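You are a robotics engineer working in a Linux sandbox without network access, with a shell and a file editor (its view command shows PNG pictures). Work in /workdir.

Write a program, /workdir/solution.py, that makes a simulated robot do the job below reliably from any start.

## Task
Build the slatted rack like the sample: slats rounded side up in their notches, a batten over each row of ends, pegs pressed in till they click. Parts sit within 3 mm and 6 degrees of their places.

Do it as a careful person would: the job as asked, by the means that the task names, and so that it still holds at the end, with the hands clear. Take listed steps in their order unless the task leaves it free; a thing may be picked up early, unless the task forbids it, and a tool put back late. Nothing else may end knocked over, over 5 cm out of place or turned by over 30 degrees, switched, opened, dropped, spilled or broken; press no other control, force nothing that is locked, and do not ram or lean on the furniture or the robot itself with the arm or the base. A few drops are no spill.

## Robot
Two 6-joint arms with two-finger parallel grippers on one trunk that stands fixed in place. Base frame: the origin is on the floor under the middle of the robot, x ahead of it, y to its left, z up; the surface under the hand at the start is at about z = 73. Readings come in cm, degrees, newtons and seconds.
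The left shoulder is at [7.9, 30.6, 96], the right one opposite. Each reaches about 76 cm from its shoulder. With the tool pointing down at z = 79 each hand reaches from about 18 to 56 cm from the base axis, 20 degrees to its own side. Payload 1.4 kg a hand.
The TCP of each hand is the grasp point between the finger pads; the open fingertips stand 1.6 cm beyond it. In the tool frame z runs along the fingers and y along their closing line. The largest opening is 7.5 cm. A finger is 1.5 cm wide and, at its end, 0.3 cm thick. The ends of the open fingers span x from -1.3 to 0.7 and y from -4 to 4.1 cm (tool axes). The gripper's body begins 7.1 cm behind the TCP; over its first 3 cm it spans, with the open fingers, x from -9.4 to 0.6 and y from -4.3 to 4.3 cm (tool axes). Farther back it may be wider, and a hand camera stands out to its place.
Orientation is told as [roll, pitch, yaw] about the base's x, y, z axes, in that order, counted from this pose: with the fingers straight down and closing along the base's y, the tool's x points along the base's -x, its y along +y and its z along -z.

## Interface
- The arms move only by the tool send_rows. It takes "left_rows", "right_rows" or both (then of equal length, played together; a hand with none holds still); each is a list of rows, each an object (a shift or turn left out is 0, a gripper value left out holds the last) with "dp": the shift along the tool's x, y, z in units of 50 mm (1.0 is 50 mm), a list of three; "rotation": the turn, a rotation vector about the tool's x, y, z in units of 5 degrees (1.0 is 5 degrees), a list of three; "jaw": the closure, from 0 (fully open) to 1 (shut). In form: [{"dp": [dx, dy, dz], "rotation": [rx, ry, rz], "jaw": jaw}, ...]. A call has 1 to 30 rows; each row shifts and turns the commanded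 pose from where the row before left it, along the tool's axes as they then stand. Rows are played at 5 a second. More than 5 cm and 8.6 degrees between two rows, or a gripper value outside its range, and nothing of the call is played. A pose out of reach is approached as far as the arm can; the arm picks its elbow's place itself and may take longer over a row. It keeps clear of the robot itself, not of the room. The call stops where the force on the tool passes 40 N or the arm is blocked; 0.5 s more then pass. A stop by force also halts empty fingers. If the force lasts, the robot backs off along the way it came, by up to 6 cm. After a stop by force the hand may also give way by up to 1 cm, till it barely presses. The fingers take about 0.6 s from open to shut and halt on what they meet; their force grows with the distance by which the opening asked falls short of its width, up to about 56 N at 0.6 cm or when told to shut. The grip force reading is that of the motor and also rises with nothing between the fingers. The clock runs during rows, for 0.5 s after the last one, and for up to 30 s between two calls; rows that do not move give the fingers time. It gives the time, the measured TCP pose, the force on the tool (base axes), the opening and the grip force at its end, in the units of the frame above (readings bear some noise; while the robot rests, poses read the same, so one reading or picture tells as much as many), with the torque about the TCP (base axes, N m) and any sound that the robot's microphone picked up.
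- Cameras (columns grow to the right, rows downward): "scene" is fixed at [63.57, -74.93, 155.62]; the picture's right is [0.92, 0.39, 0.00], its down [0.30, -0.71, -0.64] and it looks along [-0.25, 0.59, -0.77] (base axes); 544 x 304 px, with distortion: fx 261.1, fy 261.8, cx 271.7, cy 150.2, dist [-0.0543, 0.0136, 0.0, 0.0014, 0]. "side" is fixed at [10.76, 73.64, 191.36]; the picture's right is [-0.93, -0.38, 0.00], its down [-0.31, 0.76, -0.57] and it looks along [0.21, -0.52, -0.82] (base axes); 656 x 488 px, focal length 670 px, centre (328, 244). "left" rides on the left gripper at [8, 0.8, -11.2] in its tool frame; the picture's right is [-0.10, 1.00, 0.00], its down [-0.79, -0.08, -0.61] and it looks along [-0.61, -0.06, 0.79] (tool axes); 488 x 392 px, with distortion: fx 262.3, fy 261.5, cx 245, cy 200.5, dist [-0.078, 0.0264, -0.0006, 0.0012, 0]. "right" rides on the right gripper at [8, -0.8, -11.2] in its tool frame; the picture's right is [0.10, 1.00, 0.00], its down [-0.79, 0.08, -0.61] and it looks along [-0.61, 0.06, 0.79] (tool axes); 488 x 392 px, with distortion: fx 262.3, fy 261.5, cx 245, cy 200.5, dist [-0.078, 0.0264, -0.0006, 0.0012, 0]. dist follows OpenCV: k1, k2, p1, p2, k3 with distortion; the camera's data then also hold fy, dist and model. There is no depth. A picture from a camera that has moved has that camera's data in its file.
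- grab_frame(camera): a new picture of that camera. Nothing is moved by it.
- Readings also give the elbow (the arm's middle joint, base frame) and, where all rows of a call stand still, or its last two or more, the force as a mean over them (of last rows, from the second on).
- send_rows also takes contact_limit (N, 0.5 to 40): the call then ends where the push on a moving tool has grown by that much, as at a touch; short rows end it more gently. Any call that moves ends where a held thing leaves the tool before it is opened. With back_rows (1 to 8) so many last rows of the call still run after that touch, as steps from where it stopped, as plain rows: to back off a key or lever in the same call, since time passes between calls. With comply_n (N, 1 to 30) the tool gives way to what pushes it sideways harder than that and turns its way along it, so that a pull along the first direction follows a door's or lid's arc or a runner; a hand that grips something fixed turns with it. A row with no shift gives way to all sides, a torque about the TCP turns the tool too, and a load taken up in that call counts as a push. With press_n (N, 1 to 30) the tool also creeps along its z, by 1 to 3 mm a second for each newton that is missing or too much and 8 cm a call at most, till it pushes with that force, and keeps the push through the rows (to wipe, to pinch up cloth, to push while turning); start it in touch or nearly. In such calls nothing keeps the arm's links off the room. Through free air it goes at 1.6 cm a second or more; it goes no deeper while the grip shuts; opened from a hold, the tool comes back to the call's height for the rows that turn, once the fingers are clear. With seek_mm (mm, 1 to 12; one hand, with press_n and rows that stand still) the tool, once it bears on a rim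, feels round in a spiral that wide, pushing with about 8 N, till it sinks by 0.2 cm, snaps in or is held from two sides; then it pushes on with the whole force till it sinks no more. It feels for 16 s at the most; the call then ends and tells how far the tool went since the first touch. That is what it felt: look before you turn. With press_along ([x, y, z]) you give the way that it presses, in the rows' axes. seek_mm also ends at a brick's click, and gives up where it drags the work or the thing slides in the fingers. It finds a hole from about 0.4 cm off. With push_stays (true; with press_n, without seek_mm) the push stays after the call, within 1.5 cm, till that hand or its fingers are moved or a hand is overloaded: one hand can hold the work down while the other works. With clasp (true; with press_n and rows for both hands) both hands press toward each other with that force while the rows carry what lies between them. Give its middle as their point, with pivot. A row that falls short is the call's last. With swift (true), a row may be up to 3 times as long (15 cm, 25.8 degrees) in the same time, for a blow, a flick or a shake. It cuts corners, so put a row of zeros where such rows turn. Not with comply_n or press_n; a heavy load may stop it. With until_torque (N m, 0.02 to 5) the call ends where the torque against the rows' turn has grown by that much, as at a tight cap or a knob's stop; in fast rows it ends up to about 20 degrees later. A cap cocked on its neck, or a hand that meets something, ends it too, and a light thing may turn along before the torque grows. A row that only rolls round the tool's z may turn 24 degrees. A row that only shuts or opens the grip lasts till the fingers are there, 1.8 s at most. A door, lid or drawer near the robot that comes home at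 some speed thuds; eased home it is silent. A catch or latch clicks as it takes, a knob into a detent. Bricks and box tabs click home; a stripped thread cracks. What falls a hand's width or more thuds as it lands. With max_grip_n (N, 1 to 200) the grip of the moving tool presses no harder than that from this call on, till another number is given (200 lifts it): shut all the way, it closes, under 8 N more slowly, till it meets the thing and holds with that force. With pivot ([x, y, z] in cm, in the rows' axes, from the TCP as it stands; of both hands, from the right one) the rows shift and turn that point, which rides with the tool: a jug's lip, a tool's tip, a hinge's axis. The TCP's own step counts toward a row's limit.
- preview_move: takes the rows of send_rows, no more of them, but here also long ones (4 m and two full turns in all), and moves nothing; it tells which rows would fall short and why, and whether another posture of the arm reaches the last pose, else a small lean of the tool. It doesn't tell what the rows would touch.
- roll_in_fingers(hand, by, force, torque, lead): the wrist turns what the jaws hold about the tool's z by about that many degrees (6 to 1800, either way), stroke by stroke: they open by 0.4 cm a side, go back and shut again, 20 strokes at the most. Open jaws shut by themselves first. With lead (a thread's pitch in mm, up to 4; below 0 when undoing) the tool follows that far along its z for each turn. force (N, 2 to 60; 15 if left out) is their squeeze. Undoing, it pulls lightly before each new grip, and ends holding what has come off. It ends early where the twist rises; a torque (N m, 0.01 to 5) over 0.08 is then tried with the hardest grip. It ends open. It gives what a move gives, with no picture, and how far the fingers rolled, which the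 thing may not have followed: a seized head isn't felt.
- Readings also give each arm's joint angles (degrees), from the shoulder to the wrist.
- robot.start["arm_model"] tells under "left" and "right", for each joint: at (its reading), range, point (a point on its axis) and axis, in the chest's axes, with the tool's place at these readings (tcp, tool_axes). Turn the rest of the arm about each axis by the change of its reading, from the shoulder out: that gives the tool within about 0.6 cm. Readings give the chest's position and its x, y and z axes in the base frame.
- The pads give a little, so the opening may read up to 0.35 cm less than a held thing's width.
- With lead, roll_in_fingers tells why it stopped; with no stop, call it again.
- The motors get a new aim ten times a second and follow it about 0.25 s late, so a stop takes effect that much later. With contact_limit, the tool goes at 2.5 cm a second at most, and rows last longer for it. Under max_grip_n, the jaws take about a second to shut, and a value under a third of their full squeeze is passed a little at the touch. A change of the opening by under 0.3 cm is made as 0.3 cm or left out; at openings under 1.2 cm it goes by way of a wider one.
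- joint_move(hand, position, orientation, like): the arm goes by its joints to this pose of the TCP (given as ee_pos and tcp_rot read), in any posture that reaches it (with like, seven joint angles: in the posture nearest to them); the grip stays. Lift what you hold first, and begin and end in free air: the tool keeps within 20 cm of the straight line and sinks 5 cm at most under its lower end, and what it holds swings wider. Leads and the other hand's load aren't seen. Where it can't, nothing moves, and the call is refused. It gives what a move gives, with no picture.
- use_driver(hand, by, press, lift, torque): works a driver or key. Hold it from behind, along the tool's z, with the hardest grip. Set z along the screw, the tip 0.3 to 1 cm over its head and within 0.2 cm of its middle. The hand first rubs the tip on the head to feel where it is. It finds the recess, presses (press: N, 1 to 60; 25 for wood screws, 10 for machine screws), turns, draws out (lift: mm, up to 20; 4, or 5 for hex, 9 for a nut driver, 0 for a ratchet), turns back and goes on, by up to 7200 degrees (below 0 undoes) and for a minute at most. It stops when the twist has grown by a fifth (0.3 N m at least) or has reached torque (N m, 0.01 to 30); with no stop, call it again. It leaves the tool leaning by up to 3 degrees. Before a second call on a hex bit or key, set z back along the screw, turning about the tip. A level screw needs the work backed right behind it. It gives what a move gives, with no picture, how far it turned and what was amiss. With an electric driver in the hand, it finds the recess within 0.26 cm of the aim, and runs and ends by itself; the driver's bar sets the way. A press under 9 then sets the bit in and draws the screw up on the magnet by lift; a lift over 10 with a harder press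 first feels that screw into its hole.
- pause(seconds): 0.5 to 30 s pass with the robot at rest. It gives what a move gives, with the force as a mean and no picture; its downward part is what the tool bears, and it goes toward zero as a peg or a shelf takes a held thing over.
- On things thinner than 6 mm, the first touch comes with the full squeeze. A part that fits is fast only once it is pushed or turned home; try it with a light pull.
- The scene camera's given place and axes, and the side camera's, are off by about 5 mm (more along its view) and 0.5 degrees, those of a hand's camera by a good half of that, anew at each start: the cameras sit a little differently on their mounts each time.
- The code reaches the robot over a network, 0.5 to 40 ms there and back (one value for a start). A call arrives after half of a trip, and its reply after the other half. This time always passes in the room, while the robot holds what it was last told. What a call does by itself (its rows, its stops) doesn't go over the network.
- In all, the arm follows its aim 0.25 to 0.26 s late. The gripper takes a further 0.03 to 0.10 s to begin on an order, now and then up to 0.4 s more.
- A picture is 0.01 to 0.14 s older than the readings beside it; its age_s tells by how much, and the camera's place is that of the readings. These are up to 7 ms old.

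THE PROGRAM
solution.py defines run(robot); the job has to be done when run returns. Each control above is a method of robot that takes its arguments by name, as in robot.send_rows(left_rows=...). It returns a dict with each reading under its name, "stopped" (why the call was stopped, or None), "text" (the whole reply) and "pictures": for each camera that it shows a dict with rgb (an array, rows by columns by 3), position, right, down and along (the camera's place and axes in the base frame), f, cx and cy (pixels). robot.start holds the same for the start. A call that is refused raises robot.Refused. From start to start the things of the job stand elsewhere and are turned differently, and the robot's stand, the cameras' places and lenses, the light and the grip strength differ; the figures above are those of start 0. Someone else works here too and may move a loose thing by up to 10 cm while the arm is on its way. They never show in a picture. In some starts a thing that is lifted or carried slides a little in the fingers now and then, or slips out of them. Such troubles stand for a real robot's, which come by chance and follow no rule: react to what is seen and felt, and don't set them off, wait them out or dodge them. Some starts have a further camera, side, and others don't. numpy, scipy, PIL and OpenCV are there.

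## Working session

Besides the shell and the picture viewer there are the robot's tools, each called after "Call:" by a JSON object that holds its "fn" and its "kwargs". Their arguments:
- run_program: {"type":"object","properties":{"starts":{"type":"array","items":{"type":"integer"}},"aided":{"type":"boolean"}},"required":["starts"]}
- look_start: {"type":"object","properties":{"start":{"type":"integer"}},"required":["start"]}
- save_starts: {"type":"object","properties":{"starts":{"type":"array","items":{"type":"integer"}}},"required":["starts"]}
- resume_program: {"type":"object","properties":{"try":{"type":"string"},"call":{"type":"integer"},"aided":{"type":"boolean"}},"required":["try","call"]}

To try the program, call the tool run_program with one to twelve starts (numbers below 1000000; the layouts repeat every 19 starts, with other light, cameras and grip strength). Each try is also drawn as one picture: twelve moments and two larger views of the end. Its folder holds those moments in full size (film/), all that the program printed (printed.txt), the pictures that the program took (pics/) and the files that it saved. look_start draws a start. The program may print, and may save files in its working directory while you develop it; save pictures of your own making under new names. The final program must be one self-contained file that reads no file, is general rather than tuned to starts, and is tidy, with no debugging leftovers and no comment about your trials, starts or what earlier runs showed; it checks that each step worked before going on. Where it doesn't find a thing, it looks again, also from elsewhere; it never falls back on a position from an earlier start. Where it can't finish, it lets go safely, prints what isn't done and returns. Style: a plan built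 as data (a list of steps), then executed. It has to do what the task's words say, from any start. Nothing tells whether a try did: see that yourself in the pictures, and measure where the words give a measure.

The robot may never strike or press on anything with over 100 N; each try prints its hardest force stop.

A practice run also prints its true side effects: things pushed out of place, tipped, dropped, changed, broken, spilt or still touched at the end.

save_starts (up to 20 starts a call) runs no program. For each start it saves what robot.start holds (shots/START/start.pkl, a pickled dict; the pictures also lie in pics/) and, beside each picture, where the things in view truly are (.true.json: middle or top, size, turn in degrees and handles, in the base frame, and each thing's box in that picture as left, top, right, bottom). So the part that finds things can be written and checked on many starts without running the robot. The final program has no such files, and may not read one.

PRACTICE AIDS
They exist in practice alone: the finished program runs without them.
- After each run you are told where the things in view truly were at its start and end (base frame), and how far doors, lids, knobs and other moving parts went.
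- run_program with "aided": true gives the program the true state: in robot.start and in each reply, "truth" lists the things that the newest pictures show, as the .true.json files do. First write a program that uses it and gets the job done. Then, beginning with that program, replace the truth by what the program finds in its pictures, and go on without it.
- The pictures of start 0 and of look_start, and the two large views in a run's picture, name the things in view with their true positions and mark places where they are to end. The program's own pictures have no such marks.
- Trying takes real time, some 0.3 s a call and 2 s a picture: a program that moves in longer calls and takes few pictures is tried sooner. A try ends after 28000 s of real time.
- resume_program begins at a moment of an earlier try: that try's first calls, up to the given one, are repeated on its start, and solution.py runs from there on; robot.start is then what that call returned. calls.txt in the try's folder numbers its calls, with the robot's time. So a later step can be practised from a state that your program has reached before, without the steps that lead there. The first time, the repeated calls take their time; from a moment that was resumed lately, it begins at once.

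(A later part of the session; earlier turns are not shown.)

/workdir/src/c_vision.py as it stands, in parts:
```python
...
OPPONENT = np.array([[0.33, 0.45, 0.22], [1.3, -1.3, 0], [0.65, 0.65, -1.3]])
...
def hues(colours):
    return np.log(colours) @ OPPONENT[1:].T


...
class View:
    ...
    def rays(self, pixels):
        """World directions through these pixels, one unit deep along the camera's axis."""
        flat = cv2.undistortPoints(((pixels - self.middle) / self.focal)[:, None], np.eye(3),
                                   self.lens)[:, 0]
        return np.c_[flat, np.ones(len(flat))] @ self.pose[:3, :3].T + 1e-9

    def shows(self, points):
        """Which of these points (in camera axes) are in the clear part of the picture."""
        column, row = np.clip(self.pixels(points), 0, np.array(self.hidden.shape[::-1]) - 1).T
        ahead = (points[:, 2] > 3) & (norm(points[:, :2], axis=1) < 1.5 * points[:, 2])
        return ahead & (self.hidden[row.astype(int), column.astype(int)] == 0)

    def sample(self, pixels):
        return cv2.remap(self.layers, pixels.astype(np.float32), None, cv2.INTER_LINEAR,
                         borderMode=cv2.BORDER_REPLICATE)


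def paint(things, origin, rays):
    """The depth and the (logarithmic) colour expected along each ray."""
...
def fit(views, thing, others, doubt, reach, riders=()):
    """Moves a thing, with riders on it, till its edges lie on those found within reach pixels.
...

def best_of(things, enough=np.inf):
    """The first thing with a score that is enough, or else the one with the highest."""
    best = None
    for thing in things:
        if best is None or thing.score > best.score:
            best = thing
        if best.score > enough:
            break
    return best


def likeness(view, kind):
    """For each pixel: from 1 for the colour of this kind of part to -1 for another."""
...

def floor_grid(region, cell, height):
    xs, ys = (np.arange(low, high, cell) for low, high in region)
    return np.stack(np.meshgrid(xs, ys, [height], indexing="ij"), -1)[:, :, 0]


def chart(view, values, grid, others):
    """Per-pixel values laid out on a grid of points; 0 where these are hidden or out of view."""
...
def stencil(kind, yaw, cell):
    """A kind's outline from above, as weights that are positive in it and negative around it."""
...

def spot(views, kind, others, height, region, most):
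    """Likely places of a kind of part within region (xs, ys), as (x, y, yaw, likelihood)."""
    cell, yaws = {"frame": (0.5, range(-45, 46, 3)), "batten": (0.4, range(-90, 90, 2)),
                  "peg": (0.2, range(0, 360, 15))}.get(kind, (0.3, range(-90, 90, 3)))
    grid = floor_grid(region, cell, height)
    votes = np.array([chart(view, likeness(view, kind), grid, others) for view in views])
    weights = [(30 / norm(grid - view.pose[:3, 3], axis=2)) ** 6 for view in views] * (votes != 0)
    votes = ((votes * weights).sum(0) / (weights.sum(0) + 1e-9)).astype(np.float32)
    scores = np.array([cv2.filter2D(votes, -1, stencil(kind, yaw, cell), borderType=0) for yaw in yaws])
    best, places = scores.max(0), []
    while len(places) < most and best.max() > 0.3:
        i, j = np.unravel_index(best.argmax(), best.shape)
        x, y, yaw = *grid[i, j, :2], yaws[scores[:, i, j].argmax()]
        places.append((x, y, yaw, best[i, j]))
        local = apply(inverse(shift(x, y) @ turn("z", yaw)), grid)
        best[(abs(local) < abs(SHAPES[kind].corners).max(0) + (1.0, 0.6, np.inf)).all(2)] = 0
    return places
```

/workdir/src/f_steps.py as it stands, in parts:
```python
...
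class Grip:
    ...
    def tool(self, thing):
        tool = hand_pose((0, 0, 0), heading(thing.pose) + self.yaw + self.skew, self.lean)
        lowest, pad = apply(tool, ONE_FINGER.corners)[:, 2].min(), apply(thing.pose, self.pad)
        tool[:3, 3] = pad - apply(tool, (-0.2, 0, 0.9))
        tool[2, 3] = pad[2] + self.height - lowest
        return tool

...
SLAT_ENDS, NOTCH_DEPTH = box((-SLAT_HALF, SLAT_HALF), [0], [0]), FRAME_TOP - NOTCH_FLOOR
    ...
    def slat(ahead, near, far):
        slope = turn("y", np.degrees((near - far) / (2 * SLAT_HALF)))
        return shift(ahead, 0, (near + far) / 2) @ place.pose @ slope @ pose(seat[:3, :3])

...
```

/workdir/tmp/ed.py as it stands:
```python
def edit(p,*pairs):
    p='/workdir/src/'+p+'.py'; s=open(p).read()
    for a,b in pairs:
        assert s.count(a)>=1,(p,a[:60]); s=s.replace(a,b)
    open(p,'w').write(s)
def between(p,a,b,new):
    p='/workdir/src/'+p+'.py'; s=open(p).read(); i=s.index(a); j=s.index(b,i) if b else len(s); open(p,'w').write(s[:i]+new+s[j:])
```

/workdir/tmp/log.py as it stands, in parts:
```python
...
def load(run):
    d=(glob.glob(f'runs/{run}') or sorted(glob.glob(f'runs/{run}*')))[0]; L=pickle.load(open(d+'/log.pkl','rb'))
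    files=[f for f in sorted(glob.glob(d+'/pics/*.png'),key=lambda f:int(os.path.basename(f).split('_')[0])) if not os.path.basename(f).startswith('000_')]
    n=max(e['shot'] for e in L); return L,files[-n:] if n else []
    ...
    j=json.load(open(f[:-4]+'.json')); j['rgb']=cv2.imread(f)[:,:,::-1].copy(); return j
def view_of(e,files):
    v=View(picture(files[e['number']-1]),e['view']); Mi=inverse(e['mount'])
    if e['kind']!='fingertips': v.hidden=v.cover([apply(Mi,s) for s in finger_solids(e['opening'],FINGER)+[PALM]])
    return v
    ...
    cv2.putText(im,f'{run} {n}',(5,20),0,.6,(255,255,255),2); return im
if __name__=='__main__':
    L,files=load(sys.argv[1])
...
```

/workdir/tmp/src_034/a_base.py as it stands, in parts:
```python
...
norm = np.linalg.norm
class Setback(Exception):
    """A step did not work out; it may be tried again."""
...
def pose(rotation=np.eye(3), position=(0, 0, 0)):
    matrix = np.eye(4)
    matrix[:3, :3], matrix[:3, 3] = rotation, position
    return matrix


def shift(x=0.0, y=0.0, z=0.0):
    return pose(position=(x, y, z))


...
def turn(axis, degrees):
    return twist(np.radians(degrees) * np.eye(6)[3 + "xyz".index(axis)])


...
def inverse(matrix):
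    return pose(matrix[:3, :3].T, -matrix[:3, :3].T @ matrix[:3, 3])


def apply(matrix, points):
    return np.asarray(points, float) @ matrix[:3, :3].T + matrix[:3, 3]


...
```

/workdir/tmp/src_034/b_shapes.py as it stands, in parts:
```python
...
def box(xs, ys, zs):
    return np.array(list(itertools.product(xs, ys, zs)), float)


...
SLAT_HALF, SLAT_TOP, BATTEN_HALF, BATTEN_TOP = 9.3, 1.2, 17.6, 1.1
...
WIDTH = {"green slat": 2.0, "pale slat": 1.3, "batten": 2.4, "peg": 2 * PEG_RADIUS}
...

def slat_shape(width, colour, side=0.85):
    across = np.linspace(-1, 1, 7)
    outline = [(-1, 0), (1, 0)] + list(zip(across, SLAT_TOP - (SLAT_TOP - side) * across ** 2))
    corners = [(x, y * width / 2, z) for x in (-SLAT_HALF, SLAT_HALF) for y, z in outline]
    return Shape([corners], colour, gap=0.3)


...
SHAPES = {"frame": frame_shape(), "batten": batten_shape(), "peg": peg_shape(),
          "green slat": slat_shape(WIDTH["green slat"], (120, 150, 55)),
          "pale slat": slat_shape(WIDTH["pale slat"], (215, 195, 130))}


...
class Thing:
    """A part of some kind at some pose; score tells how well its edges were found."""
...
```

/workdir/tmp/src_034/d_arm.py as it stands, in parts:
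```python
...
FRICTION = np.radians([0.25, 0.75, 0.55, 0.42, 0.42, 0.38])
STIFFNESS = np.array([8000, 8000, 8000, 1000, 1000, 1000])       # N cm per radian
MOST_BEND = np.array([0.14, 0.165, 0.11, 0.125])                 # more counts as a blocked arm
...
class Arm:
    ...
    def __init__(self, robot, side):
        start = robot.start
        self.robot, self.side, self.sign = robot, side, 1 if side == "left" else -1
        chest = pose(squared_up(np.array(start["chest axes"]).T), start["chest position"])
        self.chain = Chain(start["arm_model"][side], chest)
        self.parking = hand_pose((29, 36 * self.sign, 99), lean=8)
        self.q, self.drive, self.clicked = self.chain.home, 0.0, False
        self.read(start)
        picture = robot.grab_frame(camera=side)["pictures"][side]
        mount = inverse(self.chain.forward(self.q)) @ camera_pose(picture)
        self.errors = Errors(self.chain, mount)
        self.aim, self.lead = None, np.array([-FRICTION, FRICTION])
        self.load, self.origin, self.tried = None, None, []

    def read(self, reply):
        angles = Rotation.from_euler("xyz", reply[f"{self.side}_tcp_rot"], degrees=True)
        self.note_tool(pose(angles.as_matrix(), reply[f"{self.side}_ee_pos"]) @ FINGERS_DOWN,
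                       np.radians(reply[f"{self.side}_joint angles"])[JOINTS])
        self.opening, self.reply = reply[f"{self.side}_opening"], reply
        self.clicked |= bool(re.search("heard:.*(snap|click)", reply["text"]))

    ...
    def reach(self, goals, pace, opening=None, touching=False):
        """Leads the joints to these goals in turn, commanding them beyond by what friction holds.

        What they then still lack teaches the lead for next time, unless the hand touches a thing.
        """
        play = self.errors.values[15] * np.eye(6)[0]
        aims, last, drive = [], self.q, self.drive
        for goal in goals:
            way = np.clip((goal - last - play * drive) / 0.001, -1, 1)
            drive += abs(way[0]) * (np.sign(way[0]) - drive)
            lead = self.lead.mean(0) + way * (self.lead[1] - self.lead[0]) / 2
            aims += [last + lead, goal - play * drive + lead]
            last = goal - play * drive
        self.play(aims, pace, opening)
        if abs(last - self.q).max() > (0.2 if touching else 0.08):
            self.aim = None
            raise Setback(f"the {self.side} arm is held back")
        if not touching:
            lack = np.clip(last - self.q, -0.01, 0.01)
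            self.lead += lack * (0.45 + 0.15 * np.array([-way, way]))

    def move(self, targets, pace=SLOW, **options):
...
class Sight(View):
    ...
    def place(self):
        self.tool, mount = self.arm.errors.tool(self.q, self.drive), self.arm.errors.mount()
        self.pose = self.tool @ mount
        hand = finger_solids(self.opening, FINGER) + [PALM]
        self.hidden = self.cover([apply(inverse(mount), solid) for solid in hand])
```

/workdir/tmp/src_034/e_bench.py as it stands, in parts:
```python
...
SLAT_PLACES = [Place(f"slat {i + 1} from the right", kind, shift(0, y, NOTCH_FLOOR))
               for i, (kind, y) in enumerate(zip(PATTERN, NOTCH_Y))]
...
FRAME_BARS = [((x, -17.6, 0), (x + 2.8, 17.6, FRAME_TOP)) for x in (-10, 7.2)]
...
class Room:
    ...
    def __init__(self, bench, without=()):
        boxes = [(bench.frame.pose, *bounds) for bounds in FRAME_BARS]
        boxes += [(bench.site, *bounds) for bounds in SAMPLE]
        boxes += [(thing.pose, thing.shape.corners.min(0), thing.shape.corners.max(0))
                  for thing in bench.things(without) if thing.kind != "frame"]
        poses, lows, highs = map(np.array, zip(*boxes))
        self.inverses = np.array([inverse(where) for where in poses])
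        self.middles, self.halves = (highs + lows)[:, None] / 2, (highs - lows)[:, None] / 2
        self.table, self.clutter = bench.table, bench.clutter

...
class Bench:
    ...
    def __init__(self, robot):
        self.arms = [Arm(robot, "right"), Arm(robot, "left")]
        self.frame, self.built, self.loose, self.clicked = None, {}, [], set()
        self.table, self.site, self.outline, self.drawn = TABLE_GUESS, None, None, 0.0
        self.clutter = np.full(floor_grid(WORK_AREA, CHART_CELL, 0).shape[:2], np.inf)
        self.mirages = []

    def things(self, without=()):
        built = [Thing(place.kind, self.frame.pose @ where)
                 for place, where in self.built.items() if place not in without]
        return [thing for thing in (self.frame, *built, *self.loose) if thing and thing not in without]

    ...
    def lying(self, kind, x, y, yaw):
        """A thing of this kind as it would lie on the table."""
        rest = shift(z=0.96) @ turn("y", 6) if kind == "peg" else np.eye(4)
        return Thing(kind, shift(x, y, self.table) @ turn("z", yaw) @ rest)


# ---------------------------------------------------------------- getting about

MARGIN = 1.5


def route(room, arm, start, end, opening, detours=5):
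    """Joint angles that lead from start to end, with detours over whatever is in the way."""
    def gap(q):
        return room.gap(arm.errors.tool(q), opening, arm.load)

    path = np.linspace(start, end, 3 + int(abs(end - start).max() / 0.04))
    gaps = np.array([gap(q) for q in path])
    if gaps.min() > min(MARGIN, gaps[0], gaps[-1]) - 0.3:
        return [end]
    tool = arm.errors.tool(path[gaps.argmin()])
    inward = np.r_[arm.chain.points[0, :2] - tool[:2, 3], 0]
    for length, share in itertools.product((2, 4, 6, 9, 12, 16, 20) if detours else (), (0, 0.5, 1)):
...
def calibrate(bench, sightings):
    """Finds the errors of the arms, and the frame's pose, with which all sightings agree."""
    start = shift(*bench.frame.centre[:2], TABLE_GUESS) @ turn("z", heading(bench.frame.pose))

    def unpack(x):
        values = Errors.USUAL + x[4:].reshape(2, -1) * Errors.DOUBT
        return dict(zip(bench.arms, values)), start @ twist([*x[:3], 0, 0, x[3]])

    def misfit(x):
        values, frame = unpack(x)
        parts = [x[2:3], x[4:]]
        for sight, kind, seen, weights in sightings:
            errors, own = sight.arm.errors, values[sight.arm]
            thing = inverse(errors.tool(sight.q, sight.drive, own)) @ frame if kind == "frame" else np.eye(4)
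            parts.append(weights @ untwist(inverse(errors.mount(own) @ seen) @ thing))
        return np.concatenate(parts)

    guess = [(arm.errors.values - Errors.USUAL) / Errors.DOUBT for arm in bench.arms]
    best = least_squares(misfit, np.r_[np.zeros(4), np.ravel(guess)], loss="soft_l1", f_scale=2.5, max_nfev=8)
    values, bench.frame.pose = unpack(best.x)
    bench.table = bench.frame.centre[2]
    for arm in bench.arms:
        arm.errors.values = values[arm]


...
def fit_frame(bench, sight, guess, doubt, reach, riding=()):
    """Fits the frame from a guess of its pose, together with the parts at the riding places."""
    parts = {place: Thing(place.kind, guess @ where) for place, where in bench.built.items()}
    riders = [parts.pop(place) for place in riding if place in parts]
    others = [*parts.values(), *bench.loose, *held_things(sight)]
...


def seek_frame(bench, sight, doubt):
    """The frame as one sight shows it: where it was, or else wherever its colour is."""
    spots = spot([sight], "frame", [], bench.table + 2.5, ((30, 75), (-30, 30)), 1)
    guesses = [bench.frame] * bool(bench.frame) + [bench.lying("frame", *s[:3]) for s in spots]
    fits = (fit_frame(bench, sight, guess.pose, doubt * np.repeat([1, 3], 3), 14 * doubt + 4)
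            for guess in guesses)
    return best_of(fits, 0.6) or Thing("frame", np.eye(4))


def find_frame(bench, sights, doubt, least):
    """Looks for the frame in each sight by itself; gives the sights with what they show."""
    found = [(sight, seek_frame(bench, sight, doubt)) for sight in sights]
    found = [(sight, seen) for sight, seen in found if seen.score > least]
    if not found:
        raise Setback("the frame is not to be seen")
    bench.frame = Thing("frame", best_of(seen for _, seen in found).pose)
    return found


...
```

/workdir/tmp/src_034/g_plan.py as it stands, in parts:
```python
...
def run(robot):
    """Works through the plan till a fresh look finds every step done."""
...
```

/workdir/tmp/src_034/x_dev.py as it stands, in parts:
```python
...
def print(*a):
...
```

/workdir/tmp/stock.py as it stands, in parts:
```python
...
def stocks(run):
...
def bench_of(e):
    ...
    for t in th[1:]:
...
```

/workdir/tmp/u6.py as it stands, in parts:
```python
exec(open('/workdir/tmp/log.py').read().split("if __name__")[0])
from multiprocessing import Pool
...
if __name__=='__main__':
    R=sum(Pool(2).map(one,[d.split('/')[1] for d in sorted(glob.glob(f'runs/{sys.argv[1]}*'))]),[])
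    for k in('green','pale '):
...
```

```bash
cd /workdir && cat > tmp/u7.py <<'E'
exec(open('/workdir/tmp/log.py').read().split("if __name__")[0])
n=0
for d in sorted(glob.glob(f'runs/{sys.argv[1]}*')):
    L=pickle.load(open(d+'/log.pkl','rb')); seq=[]; tr=None
    def flush():
        global seq,n
        if len(seq)>3: n+=1; print(d[5:].replace('_start','/'),seq[0][0],' '.join(f'{s[1]:.2f}'[:4] for s in seq[:9]),'| true',' '.join(f'{s[2]:.1f}' for s in seq[:9:2]))
        seq=[]
    for e in L:
        if e['tag']=='send' and e.get('truth'): tr=e['truth']; tool=e['tool']
        if e['tag']=='tip':
            p=min([t for t in tr if 'peg' in t['name']],key=lambda t:norm(t['centre']-tool[:3,3]))
            seq.append((e['shot'],-e['at'][2],77.1+2.1-p['centre'][2]))
        if e['tag']=='reach': flush()
E
python tmp/u7.py 034 | awk 'NR%2==0' | head -40
```

```text
034/14 136 1.08 1.16 1.21 1.32 1.37 1.46 0.99 | true 1.1 1.1 1.1 1.0
034/14 146 1.00 1.31 1.79 2.03 3.05 2.74 | true 1.0 1.7 2.8
034/15 304 1.23 1.55 1.86 2.32 3.06 2.77 | true 1.2 1.7 2.8
034/15 342 0.88 0.97 1.03 1.09 1.18 1.22 0.80 | true 1.1 1.1 1.1 1.1
034/15 390 1.18 1.36 1.86 2.12 2.62 3.11 2.70 | true 1.2 1.7 2.3 2.8
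034/17 100 1.11 1.22 1.29 1.41 1.53 1.65 1.07 | true 1.1 1.2 1.2 1.2
034/17 100 1.06 1.15 1.22 1.38 1.44 1.59 1.72 1.93 1.01 | true 1.0 1.1 1.1 1.1 1.1
034/17 100 1.07 1.20 1.29 1.43 1.53 1.62 1.75 1.97 2.17 | true 1.1 1.1 1.1 1.1 1.1
034/17 103 1.22 1.26 1.38 1.54 1.71 1.87 1.33 | true 1.2 1.2 1.3 1.4
034/18 125 1.15 1.30 1.95 2.17 2.38 2.52 3.48 2.93 | true 1.0 1.7 1.9 2.9
034/18 136 0.16 0.24 0.36 0.51 0.55 0.78 0.06 | true -0.0 -0.0 -0.0 -0.0
034/18 153 1.39 1.87 2.13 2.30 2.70 3.31 2.80 | true 1.3 1.8 2.2 2.8
034/18 164 1.19 1.27 1.37 1.48 1.53 1.64 1.14 | true 1.1 1.1 1.1 1.0
034/18 164 1.29 1.33 1.42 1.54 1.57 1.65 1.74 1.86 1.22 | true 1.1 1.1 1.1 1.1 1.1
034/18 164 1.23 1.37 1.42 1.52 1.58 1.70 1.77 1.84 2.02 | true 1.0 1.1 1.1 1.1 1.1
034/20 130 1.18 1.32 1.64 2.16 2.29 2.49 | true 1.1 1.4 1.8
034/21 148 1.46 1.91 2.12 2.51 3.49 2.91 | true 1.3 1.7 2.8
034/24 140 1.11 1.74 2.00 2.29 | true 1.0 1.7
034/24 177 1.03 1.32 1.86 2.11 3.13 2.81 | true 1.0 1.7 2.9
```

```bash
cd /workdir && cat > tmp/e.py <<'E'
exec(open('/workdir/tmp/ed.py').read())
# ---- shapes
edit('b_shapes',('''          "pale slat": slat_shape(WIDTH["pale slat"], (215, 195, 130))}
''','''          "pale slat": slat_shape(WIDTH["pale slat"], (215, 195, 130)),
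          "edgewise slat": slat_shape(SLAT_TOP, (120, 150, 55), 1.9, WIDTH["green slat"])}
'''),('def slat_shape(width, colour, side=0.85):','def slat_shape(width, colour, side=0.85, top=SLAT_TOP):'),
 ('SLAT_TOP - (SLAT_TOP - side) * across ** 2','top - (top - side) * across ** 2'))
# ---- vision
edit('c_vision',('''def best_of(things''','''def ring_marks(view, slat):
    """How dark the rings of a slat's nodes are along its right edge, its middle and its left edge."""
    half, top = slat.shape.corners.max(0)[1:]
    points = box(np.arange(-6, 6, 0.04), (-0.75 * half, 0, 0.75 * half), [top - 0.1])
    points[:, 2] -= 0.3 * (points[:, 1] / half) ** 2
    points, stretch = apply(inverse(view.pose) @ slat.pose, points), np.ones((15, 1))
    light = np.log(view.sample(view.pixels(points).reshape(-1, 3, 2))[..., 1])
    clear = cv2.erode(view.shows(points).reshape(-1, 3).astype(np.uint8), stretch)
    return (cv2.morphologyEx(light, cv2.MORPH_BLACKHAT, stretch) * clear).max(0)


def best_of(things'''),
('''def floor_grid(''','''def novelty(view, kind, scene):
    """The likeness to a kind of part, as far as the things of a scene do not account for it."""
    rows, columns = view.hidden.shape
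    pixels = box(np.arange(1, columns, 3), np.arange(1, rows, 3), [0])[:, :2]
    depth, colour = paint(scene, view.pose[:3, 3], view.rays(pixels))
    layers = np.c_[colour @ OPPONENT[1:].T, np.isfinite(depth)].reshape(-1, (rows + 1) // 3, 3)
    layers = cv2.resize(layers.transpose(1, 0, 2), (columns, rows), interpolation=cv2.INTER_NEAREST)
    expected, seen, own = layers[..., :2], hues(view.image), OPPONENT[1:] @ SHAPES[kind].colour
    nearer = ((norm(seen - expected, axis=2) - norm(seen - own, axis=2)) / 0.08).clip(-1, 1)
    like = likeness(view, kind)
    telling = norm(expected - own, axis=2) > 0.15
    return np.where(layers[..., 2], np.minimum(like, nearer) * telling, like)


def floor_grid('''))
between('c_vision','def spot(',None,'''def spot(views, maps, kind, others, height, region, most):
    """Likely places (x, y, yaw, likelihood) of a kind of part, from its likeness in each view."""
    cell, yaws = {"frame": (0.5, range(-45, 46, 3)), "batten": (0.4, range(-90, 90, 2)),
                  "peg": (0.2, range(0, 360, 15))}.get(kind, (0.3, range(-90, 90, 3)))
    grid = floor_grid(region, cell, height)
    votes = np.array([chart(view, values, grid, others) for view, values in zip(views, maps)])
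    weights = [(30 / norm(grid - view.pose[:3, 3], axis=2)) ** 6 for view in views] * (votes != 0)
    votes = ((votes * weights).sum(0) / (weights.sum(0) + 1e-9)).astype(np.float32)
    scores = np.array([cv2.filter2D(votes, -1, stencil(kind, yaw, cell), borderType=0)
                       for yaw in yaws])
    best, places = scores.max(0), []
    while len(places) < most and best.max() > 0.3:
        i, j = np.unravel_index(best.argmax(), best.shape)
        x, y, yaw = *grid[i, j, :2], yaws[scores[:, i, j].argmax()]
        places.append((x, y, yaw, best[i, j]))
        local = apply(inverse(shift(x, y) @ turn("z", yaw)), grid)
        best[(abs(local) < abs(SHAPES[kind].corners).max(0) + (1.0, 0.6, np.inf)).all(2)] = 0
    return places

''')
# ---- arm
edit('d_arm',('''        if abs(last - self.q).max() > (0.2 if touching else 0.08):
            self.aim = None
            raise Setback(f"the {self.side} arm is held back")
        if not touching:
            lack = np.clip(last - self.q, -0.01, 0.01)
            self.lead += lack * (0.45 + 0.15 * np.array([-way, way]))
''','''        lack, high = last - self.q, (self.tool - self.errors.tool(goals[-1]))[2, 3]
        propped = high > 0.5 and self.reply[f"{self.side}_ft_force"][2] > 6
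        if abs(lack).max() > 0.2 or not touching and (abs(lack).max() > 0.08 or propped):
            self.aim = None
            raise Setback(f"the {self.side} arm is held back")
        if not touching:
            lead = self.lead + lack.clip(-0.01, 0.01) * (0.45 + 0.15 * np.array([-way, way]))
            self.lead = lead.clip(USUAL_LEAD - 0.02, USUAL_LEAD + 0.02)
'''),('None, np.array([-FRICTION, FRICTION])','None, USUAL_LEAD'),
('STIFFNESS = np','USUAL_LEAD = np.array([-FRICTION, FRICTION])\nSTIFFNESS = np'))
# ---- bench
edit('e_bench',('''        boxes = [(bench.frame.pose, *bounds) for bounds in FRAME_BARS]
''','''        boxes = [(bench.frame.pose, *bounds) for bounds in FRAME_BARS if bench.frame not in without]
'''),('max_nfev=8','max_nfev=15'),
('''        self.mirages = []
''','''        self.mirages, self.checked = [], set()
'''),
('''        return Thing(kind, shift(x, y, self.table) @ turn("z", yaw) @ rest)
''','''        return Thing(kind, shift(x, y, self.table) @ turn("z", yaw) @ rest)

    def resting(self, kind, x, y, yaw):
        """A thing of this kind as it would lie on, or lean against, the known things."""
        level, (low, high) = shift(x, y) @ turn("z", yaw), SHAPES[kind].bounds[0]
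        under = box(np.linspace(low[0], high[0], 40), (0.6 * low[1], 0.6 * high[1]), [self.table])
        eye = np.array([x, y, self.table + 1000])
        tops = 1000 * (1 - paint(self.things(), eye, apply(level, under) - eye)[0]).clip(0)
        slopes = np.linspace(-0.3, 0.3, 61) * (kind != "peg")
        lifts = (tops - slopes[:, None] * under[:, 0]).max(1)
        best = (lifts + 0.5 * abs(slopes)).argmin()
        tilt = turn("y", -np.degrees(np.arctan(slopes[best])))
        return Thing(kind, shift(z=lifts[best]) @ self.lying(kind, x, y, yaw).pose @ tilt)

    def height(self, thing):
        """How much higher than on the bare table the higher end of a thing lies."""
        flat = self.lying(thing.kind, 0, 0, 0)
        return (apply(thing.pose - flat.pose, thing.shape.solids[0])[:, 2]).max()
'''))
between('e_bench','def seek_frame(','def find_frame(','''def seek_frame(bench, sight, doubt):
    """The frame as one sight shows it: where it was, or else wherever its colour is."""
    def guesses():
        if bench.frame:
            yield bench.frame.pose
        for lift in (0, -3, 3) if doubt > 0.5 else [0]:
            for x, y, yaw, _ in spot([sight], [likeness(sight, "frame")], "frame", [],
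                                     bench.table + 2.5 + lift, ((30, 75), (-30, 30)), 1):
                yield shift(z=lift) @ bench.lying("frame", x, y, yaw).pose

    fits = (fit_frame(bench, sight, guess, doubt * np.repeat([1, 3], 3), 14 * doubt + 4)
            for guess in guesses())
    return best_of(fits, 0.6) or Thing("frame", np.eye(4))


''')
E
python tmp/e.py && cat > tmp/u8.py <<'E'
"""scores of the check of seated slats, in stocks (joint views) and in the after-look"""
exec(open('/workdir/tmp/stock.py').read().split("def one(")[0])
def state(tr,b,place):
    f=[t for t in tr if 'frame' in t['name']][-1]; F=shift(*(np.array(f['centre'])-(0,0,1.5)))@turn('z',(f['yaw']+180)%180-90)
    c=apply(F@place.pose,(0,0,.6)); ts=[t for t in tr if 'slat' in t['name']]
    t=min(ts,key=lambda t:norm(t['centre']-c)); d=t['centre']-c
    return 'none' if norm(d)>2.2 else 'ok' if norm(d[:2])<.35 and abs(d[2])<.2 and t['tilt']<2 else 'bad'
def one(run):
    out,files=stocks(run); res=[]
    for e,views,tr in out[1:7]:
        b=bench_of(e); sights=[view_of(f,files) for f in views.values()]
        if any(p.kind=='batten' for p in b.built): continue
        good=[s for s,f in zip(sights,views.values()) if fit_frame(b,s,b.frame.pose,(.02,.02,.02,.05,.05,.05),2).score>.3]
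        for p in SLAT_PLACES:
            st=state(tr,b,p)
            if st=='none' and p not in b.built: continue
            th=Thing(p.kind,b.frame.pose@p.pose); oth=b.things([p]); oth=[o for o in oth if o.kind=='frame' or norm(o.centre-th.centre)>2.5]
            def merit(s):
                c=apply(inverse(s.pose)@th.pose,th.shape.corners); return s.shows(c).mean()**3/norm(c.mean(0))
            vs=sorted(good,key=merit)[-3:]
            r=fit(vs,th,oth,(0.1,0.07,0.1,1,0.3,0.2),4); m=apply(r.pose,SLAT_ENDS)-apply(th.pose,SLAT_ENDS)
            res.append(('stock',st,run[9:],e['shot'],p.name[5],r.score,abs(m).max(0)))
    L,files=load(run)
    for e in L:
        if e['tag']=='look': tr=e['truth']
        if e['tag']=='place': name=e['name']
        if e['tag']=='fit' and tuple(e['doubt'])==(0.2,0.2,0.3,3,2,1) and e['number']!=getattr(one,'n',0):
            one.n=e['number']; p=[p for p in SLAT_PLACES if name.endswith(p.name)][0]; v=view_of(e,files); th=Thing(e['kind'],e['guess'])
            r=fit([v],th,[Thing(*o) for o in e['others']],(0.1,0.07,0.1,1,0.3,0.2),4); m=apply(r.pose,SLAT_ENDS)-apply(th.pose,SLAT_ENDS)
            res.append(('after',state(tr,None,p),run[9:],e['number'],p.name[5],r.score,abs(m).max(0)))
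    return res
if __name__=='__main__':
    R=sum(Pool(2).map(one,[d.split('/')[1] for d in sorted(glob.glob(f'runs/{sys.argv[1]}*'))]),[])
    for k in('stock','after'):
        for st in('ok','bad','none'):
            v=sorted([r for r in R if r[:2]==(k,st)],key=lambda r:r[5]*(1 if st=='ok' else -1))
            if v: print(k,st,len(v),np.percentile([r[5] for r in v],[10,50]),np.percentile([r[6] for r in v],98,axis=0),' '.join(f'{r[2]}/{r[3]}#{r[4]}:{r[5]:.2f},z{r[6][2]:.1f}' for r in v[:7]))
E
time OMP_NUM_THREADS=1 python tmp/u8.py 034
```

```text
multiprocessing.pool.RemoteTraceback: 
"""
Traceback (most recent call last):
  File "/workdir/tmp/u8.py", line 13, in one
    good=[s for s,f in zip(sights,views.values()) if fit_frame(b,s,b.frame.pose,(.02,.02,.02,.05,.05,.05),2).score>.3]
                                                     ~~~~~~~~~^^^^^^^^^^^^^^^^^^^^^^^^^^^^^^^^^^^^^^^^^^^^^^
  File "src/e_bench.py", line 227, in fit_frame
    others = [*parts.values(), *bench.loose, *held_things(sight)]
                                              ~~~~~~~~~~~^^^^^^^
  File "src/e_bench.py", line 219, in held_things
    load = sight.arm.load
           ^^^^^^^^^
AttributeError: 'View' object has no attribute 'arm'
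"""

The above exception was the direct cause of the following exception:

Traceback (most recent call last):
  File "/workdir/tmp/u8.py", line 33, in <module>
    R=sum(Pool(2).map(one,[d.split('/')[1] for d in sorted(glob.glob(f'runs/{sys.argv[1]}*'))]),[])
          ~~~~~~~~~~~^^^^^^^^^^^^^^^^^^^^^^^^^^^^^^^^^^^^^^^^^^^^^^^^^^^^^^^^^^^^^^^^^^^^^^^^^^
AttributeError: 'View' object has no attribute 'arm'

real	0m6.917s
user	0m7.974s
sys	0m0.491s
```

```bash
cd /workdir && sed -i "s/^def view_of(e,files):/import types\ndef view_of(e,files):/; s/    v=View(picture(files\[e\['number'\]-1\]),e\['view'\]); Mi=inverse(e\['mount'\])/    v=View(picture(files[e['number']-1]),e['view']); Mi=inverse(e['mount']); v.arm=types.SimpleNamespace(load=None); v.number=e['number']/" tmp/log.py && time OMP_NUM_THREADS=1 python tmp/u8.py 034 2>&1 | tail -8
```

```text
stock ok 176 [0.4  0.62] [0.09 0.1  0.15] 23/186#1:0.09,z0.7 22/178#5:0.15,z0.1 22/178#8:0.24,z0.1 23/186#5:0.24,z0.2 22/200#7:0.26,z0.1 13/182#9:0.27,z0.1 22/178#9:0.31,z0.0
stock bad 36 [0.19 0.27] [0.15 0.2  0.86] 23/165#4:0.51,z0.5 23/92#4:0.50,z0.5 23/207#4:0.47,z0.5 23/137#4:0.47,z0.5 23/186#4:0.39,z0.5 13/182#7:0.39,z0.6 19/200#7:0.35,z0.6
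after ok 94 [0.77 0.97] [0.06 0.08 0.1 ] 23/100#5:0.59,z0.1 19/103#5:0.61,z0.1 14/60#6:0.62,z0.0 22/65#5:0.63,z0.1 16/86#5:0.71,z0.1 19/74#1:0.74,z0.1 23/25#1:0.75,z0.1
after bad 9 [0.3  0.32] [0.03 0.15 0.19] 22/47#4:0.41,z0.2 23/72#4:0.35,z0.2 19/96#4:0.33,z0.1 23/145#7:0.33,z0.2 13/85#7:0.32,z0.1 19/117#7:0.32,z0.1 15/231#8:0.30,z0.1
real	0m35.749s
user	0m58.692s
sys	0m0.586s
```

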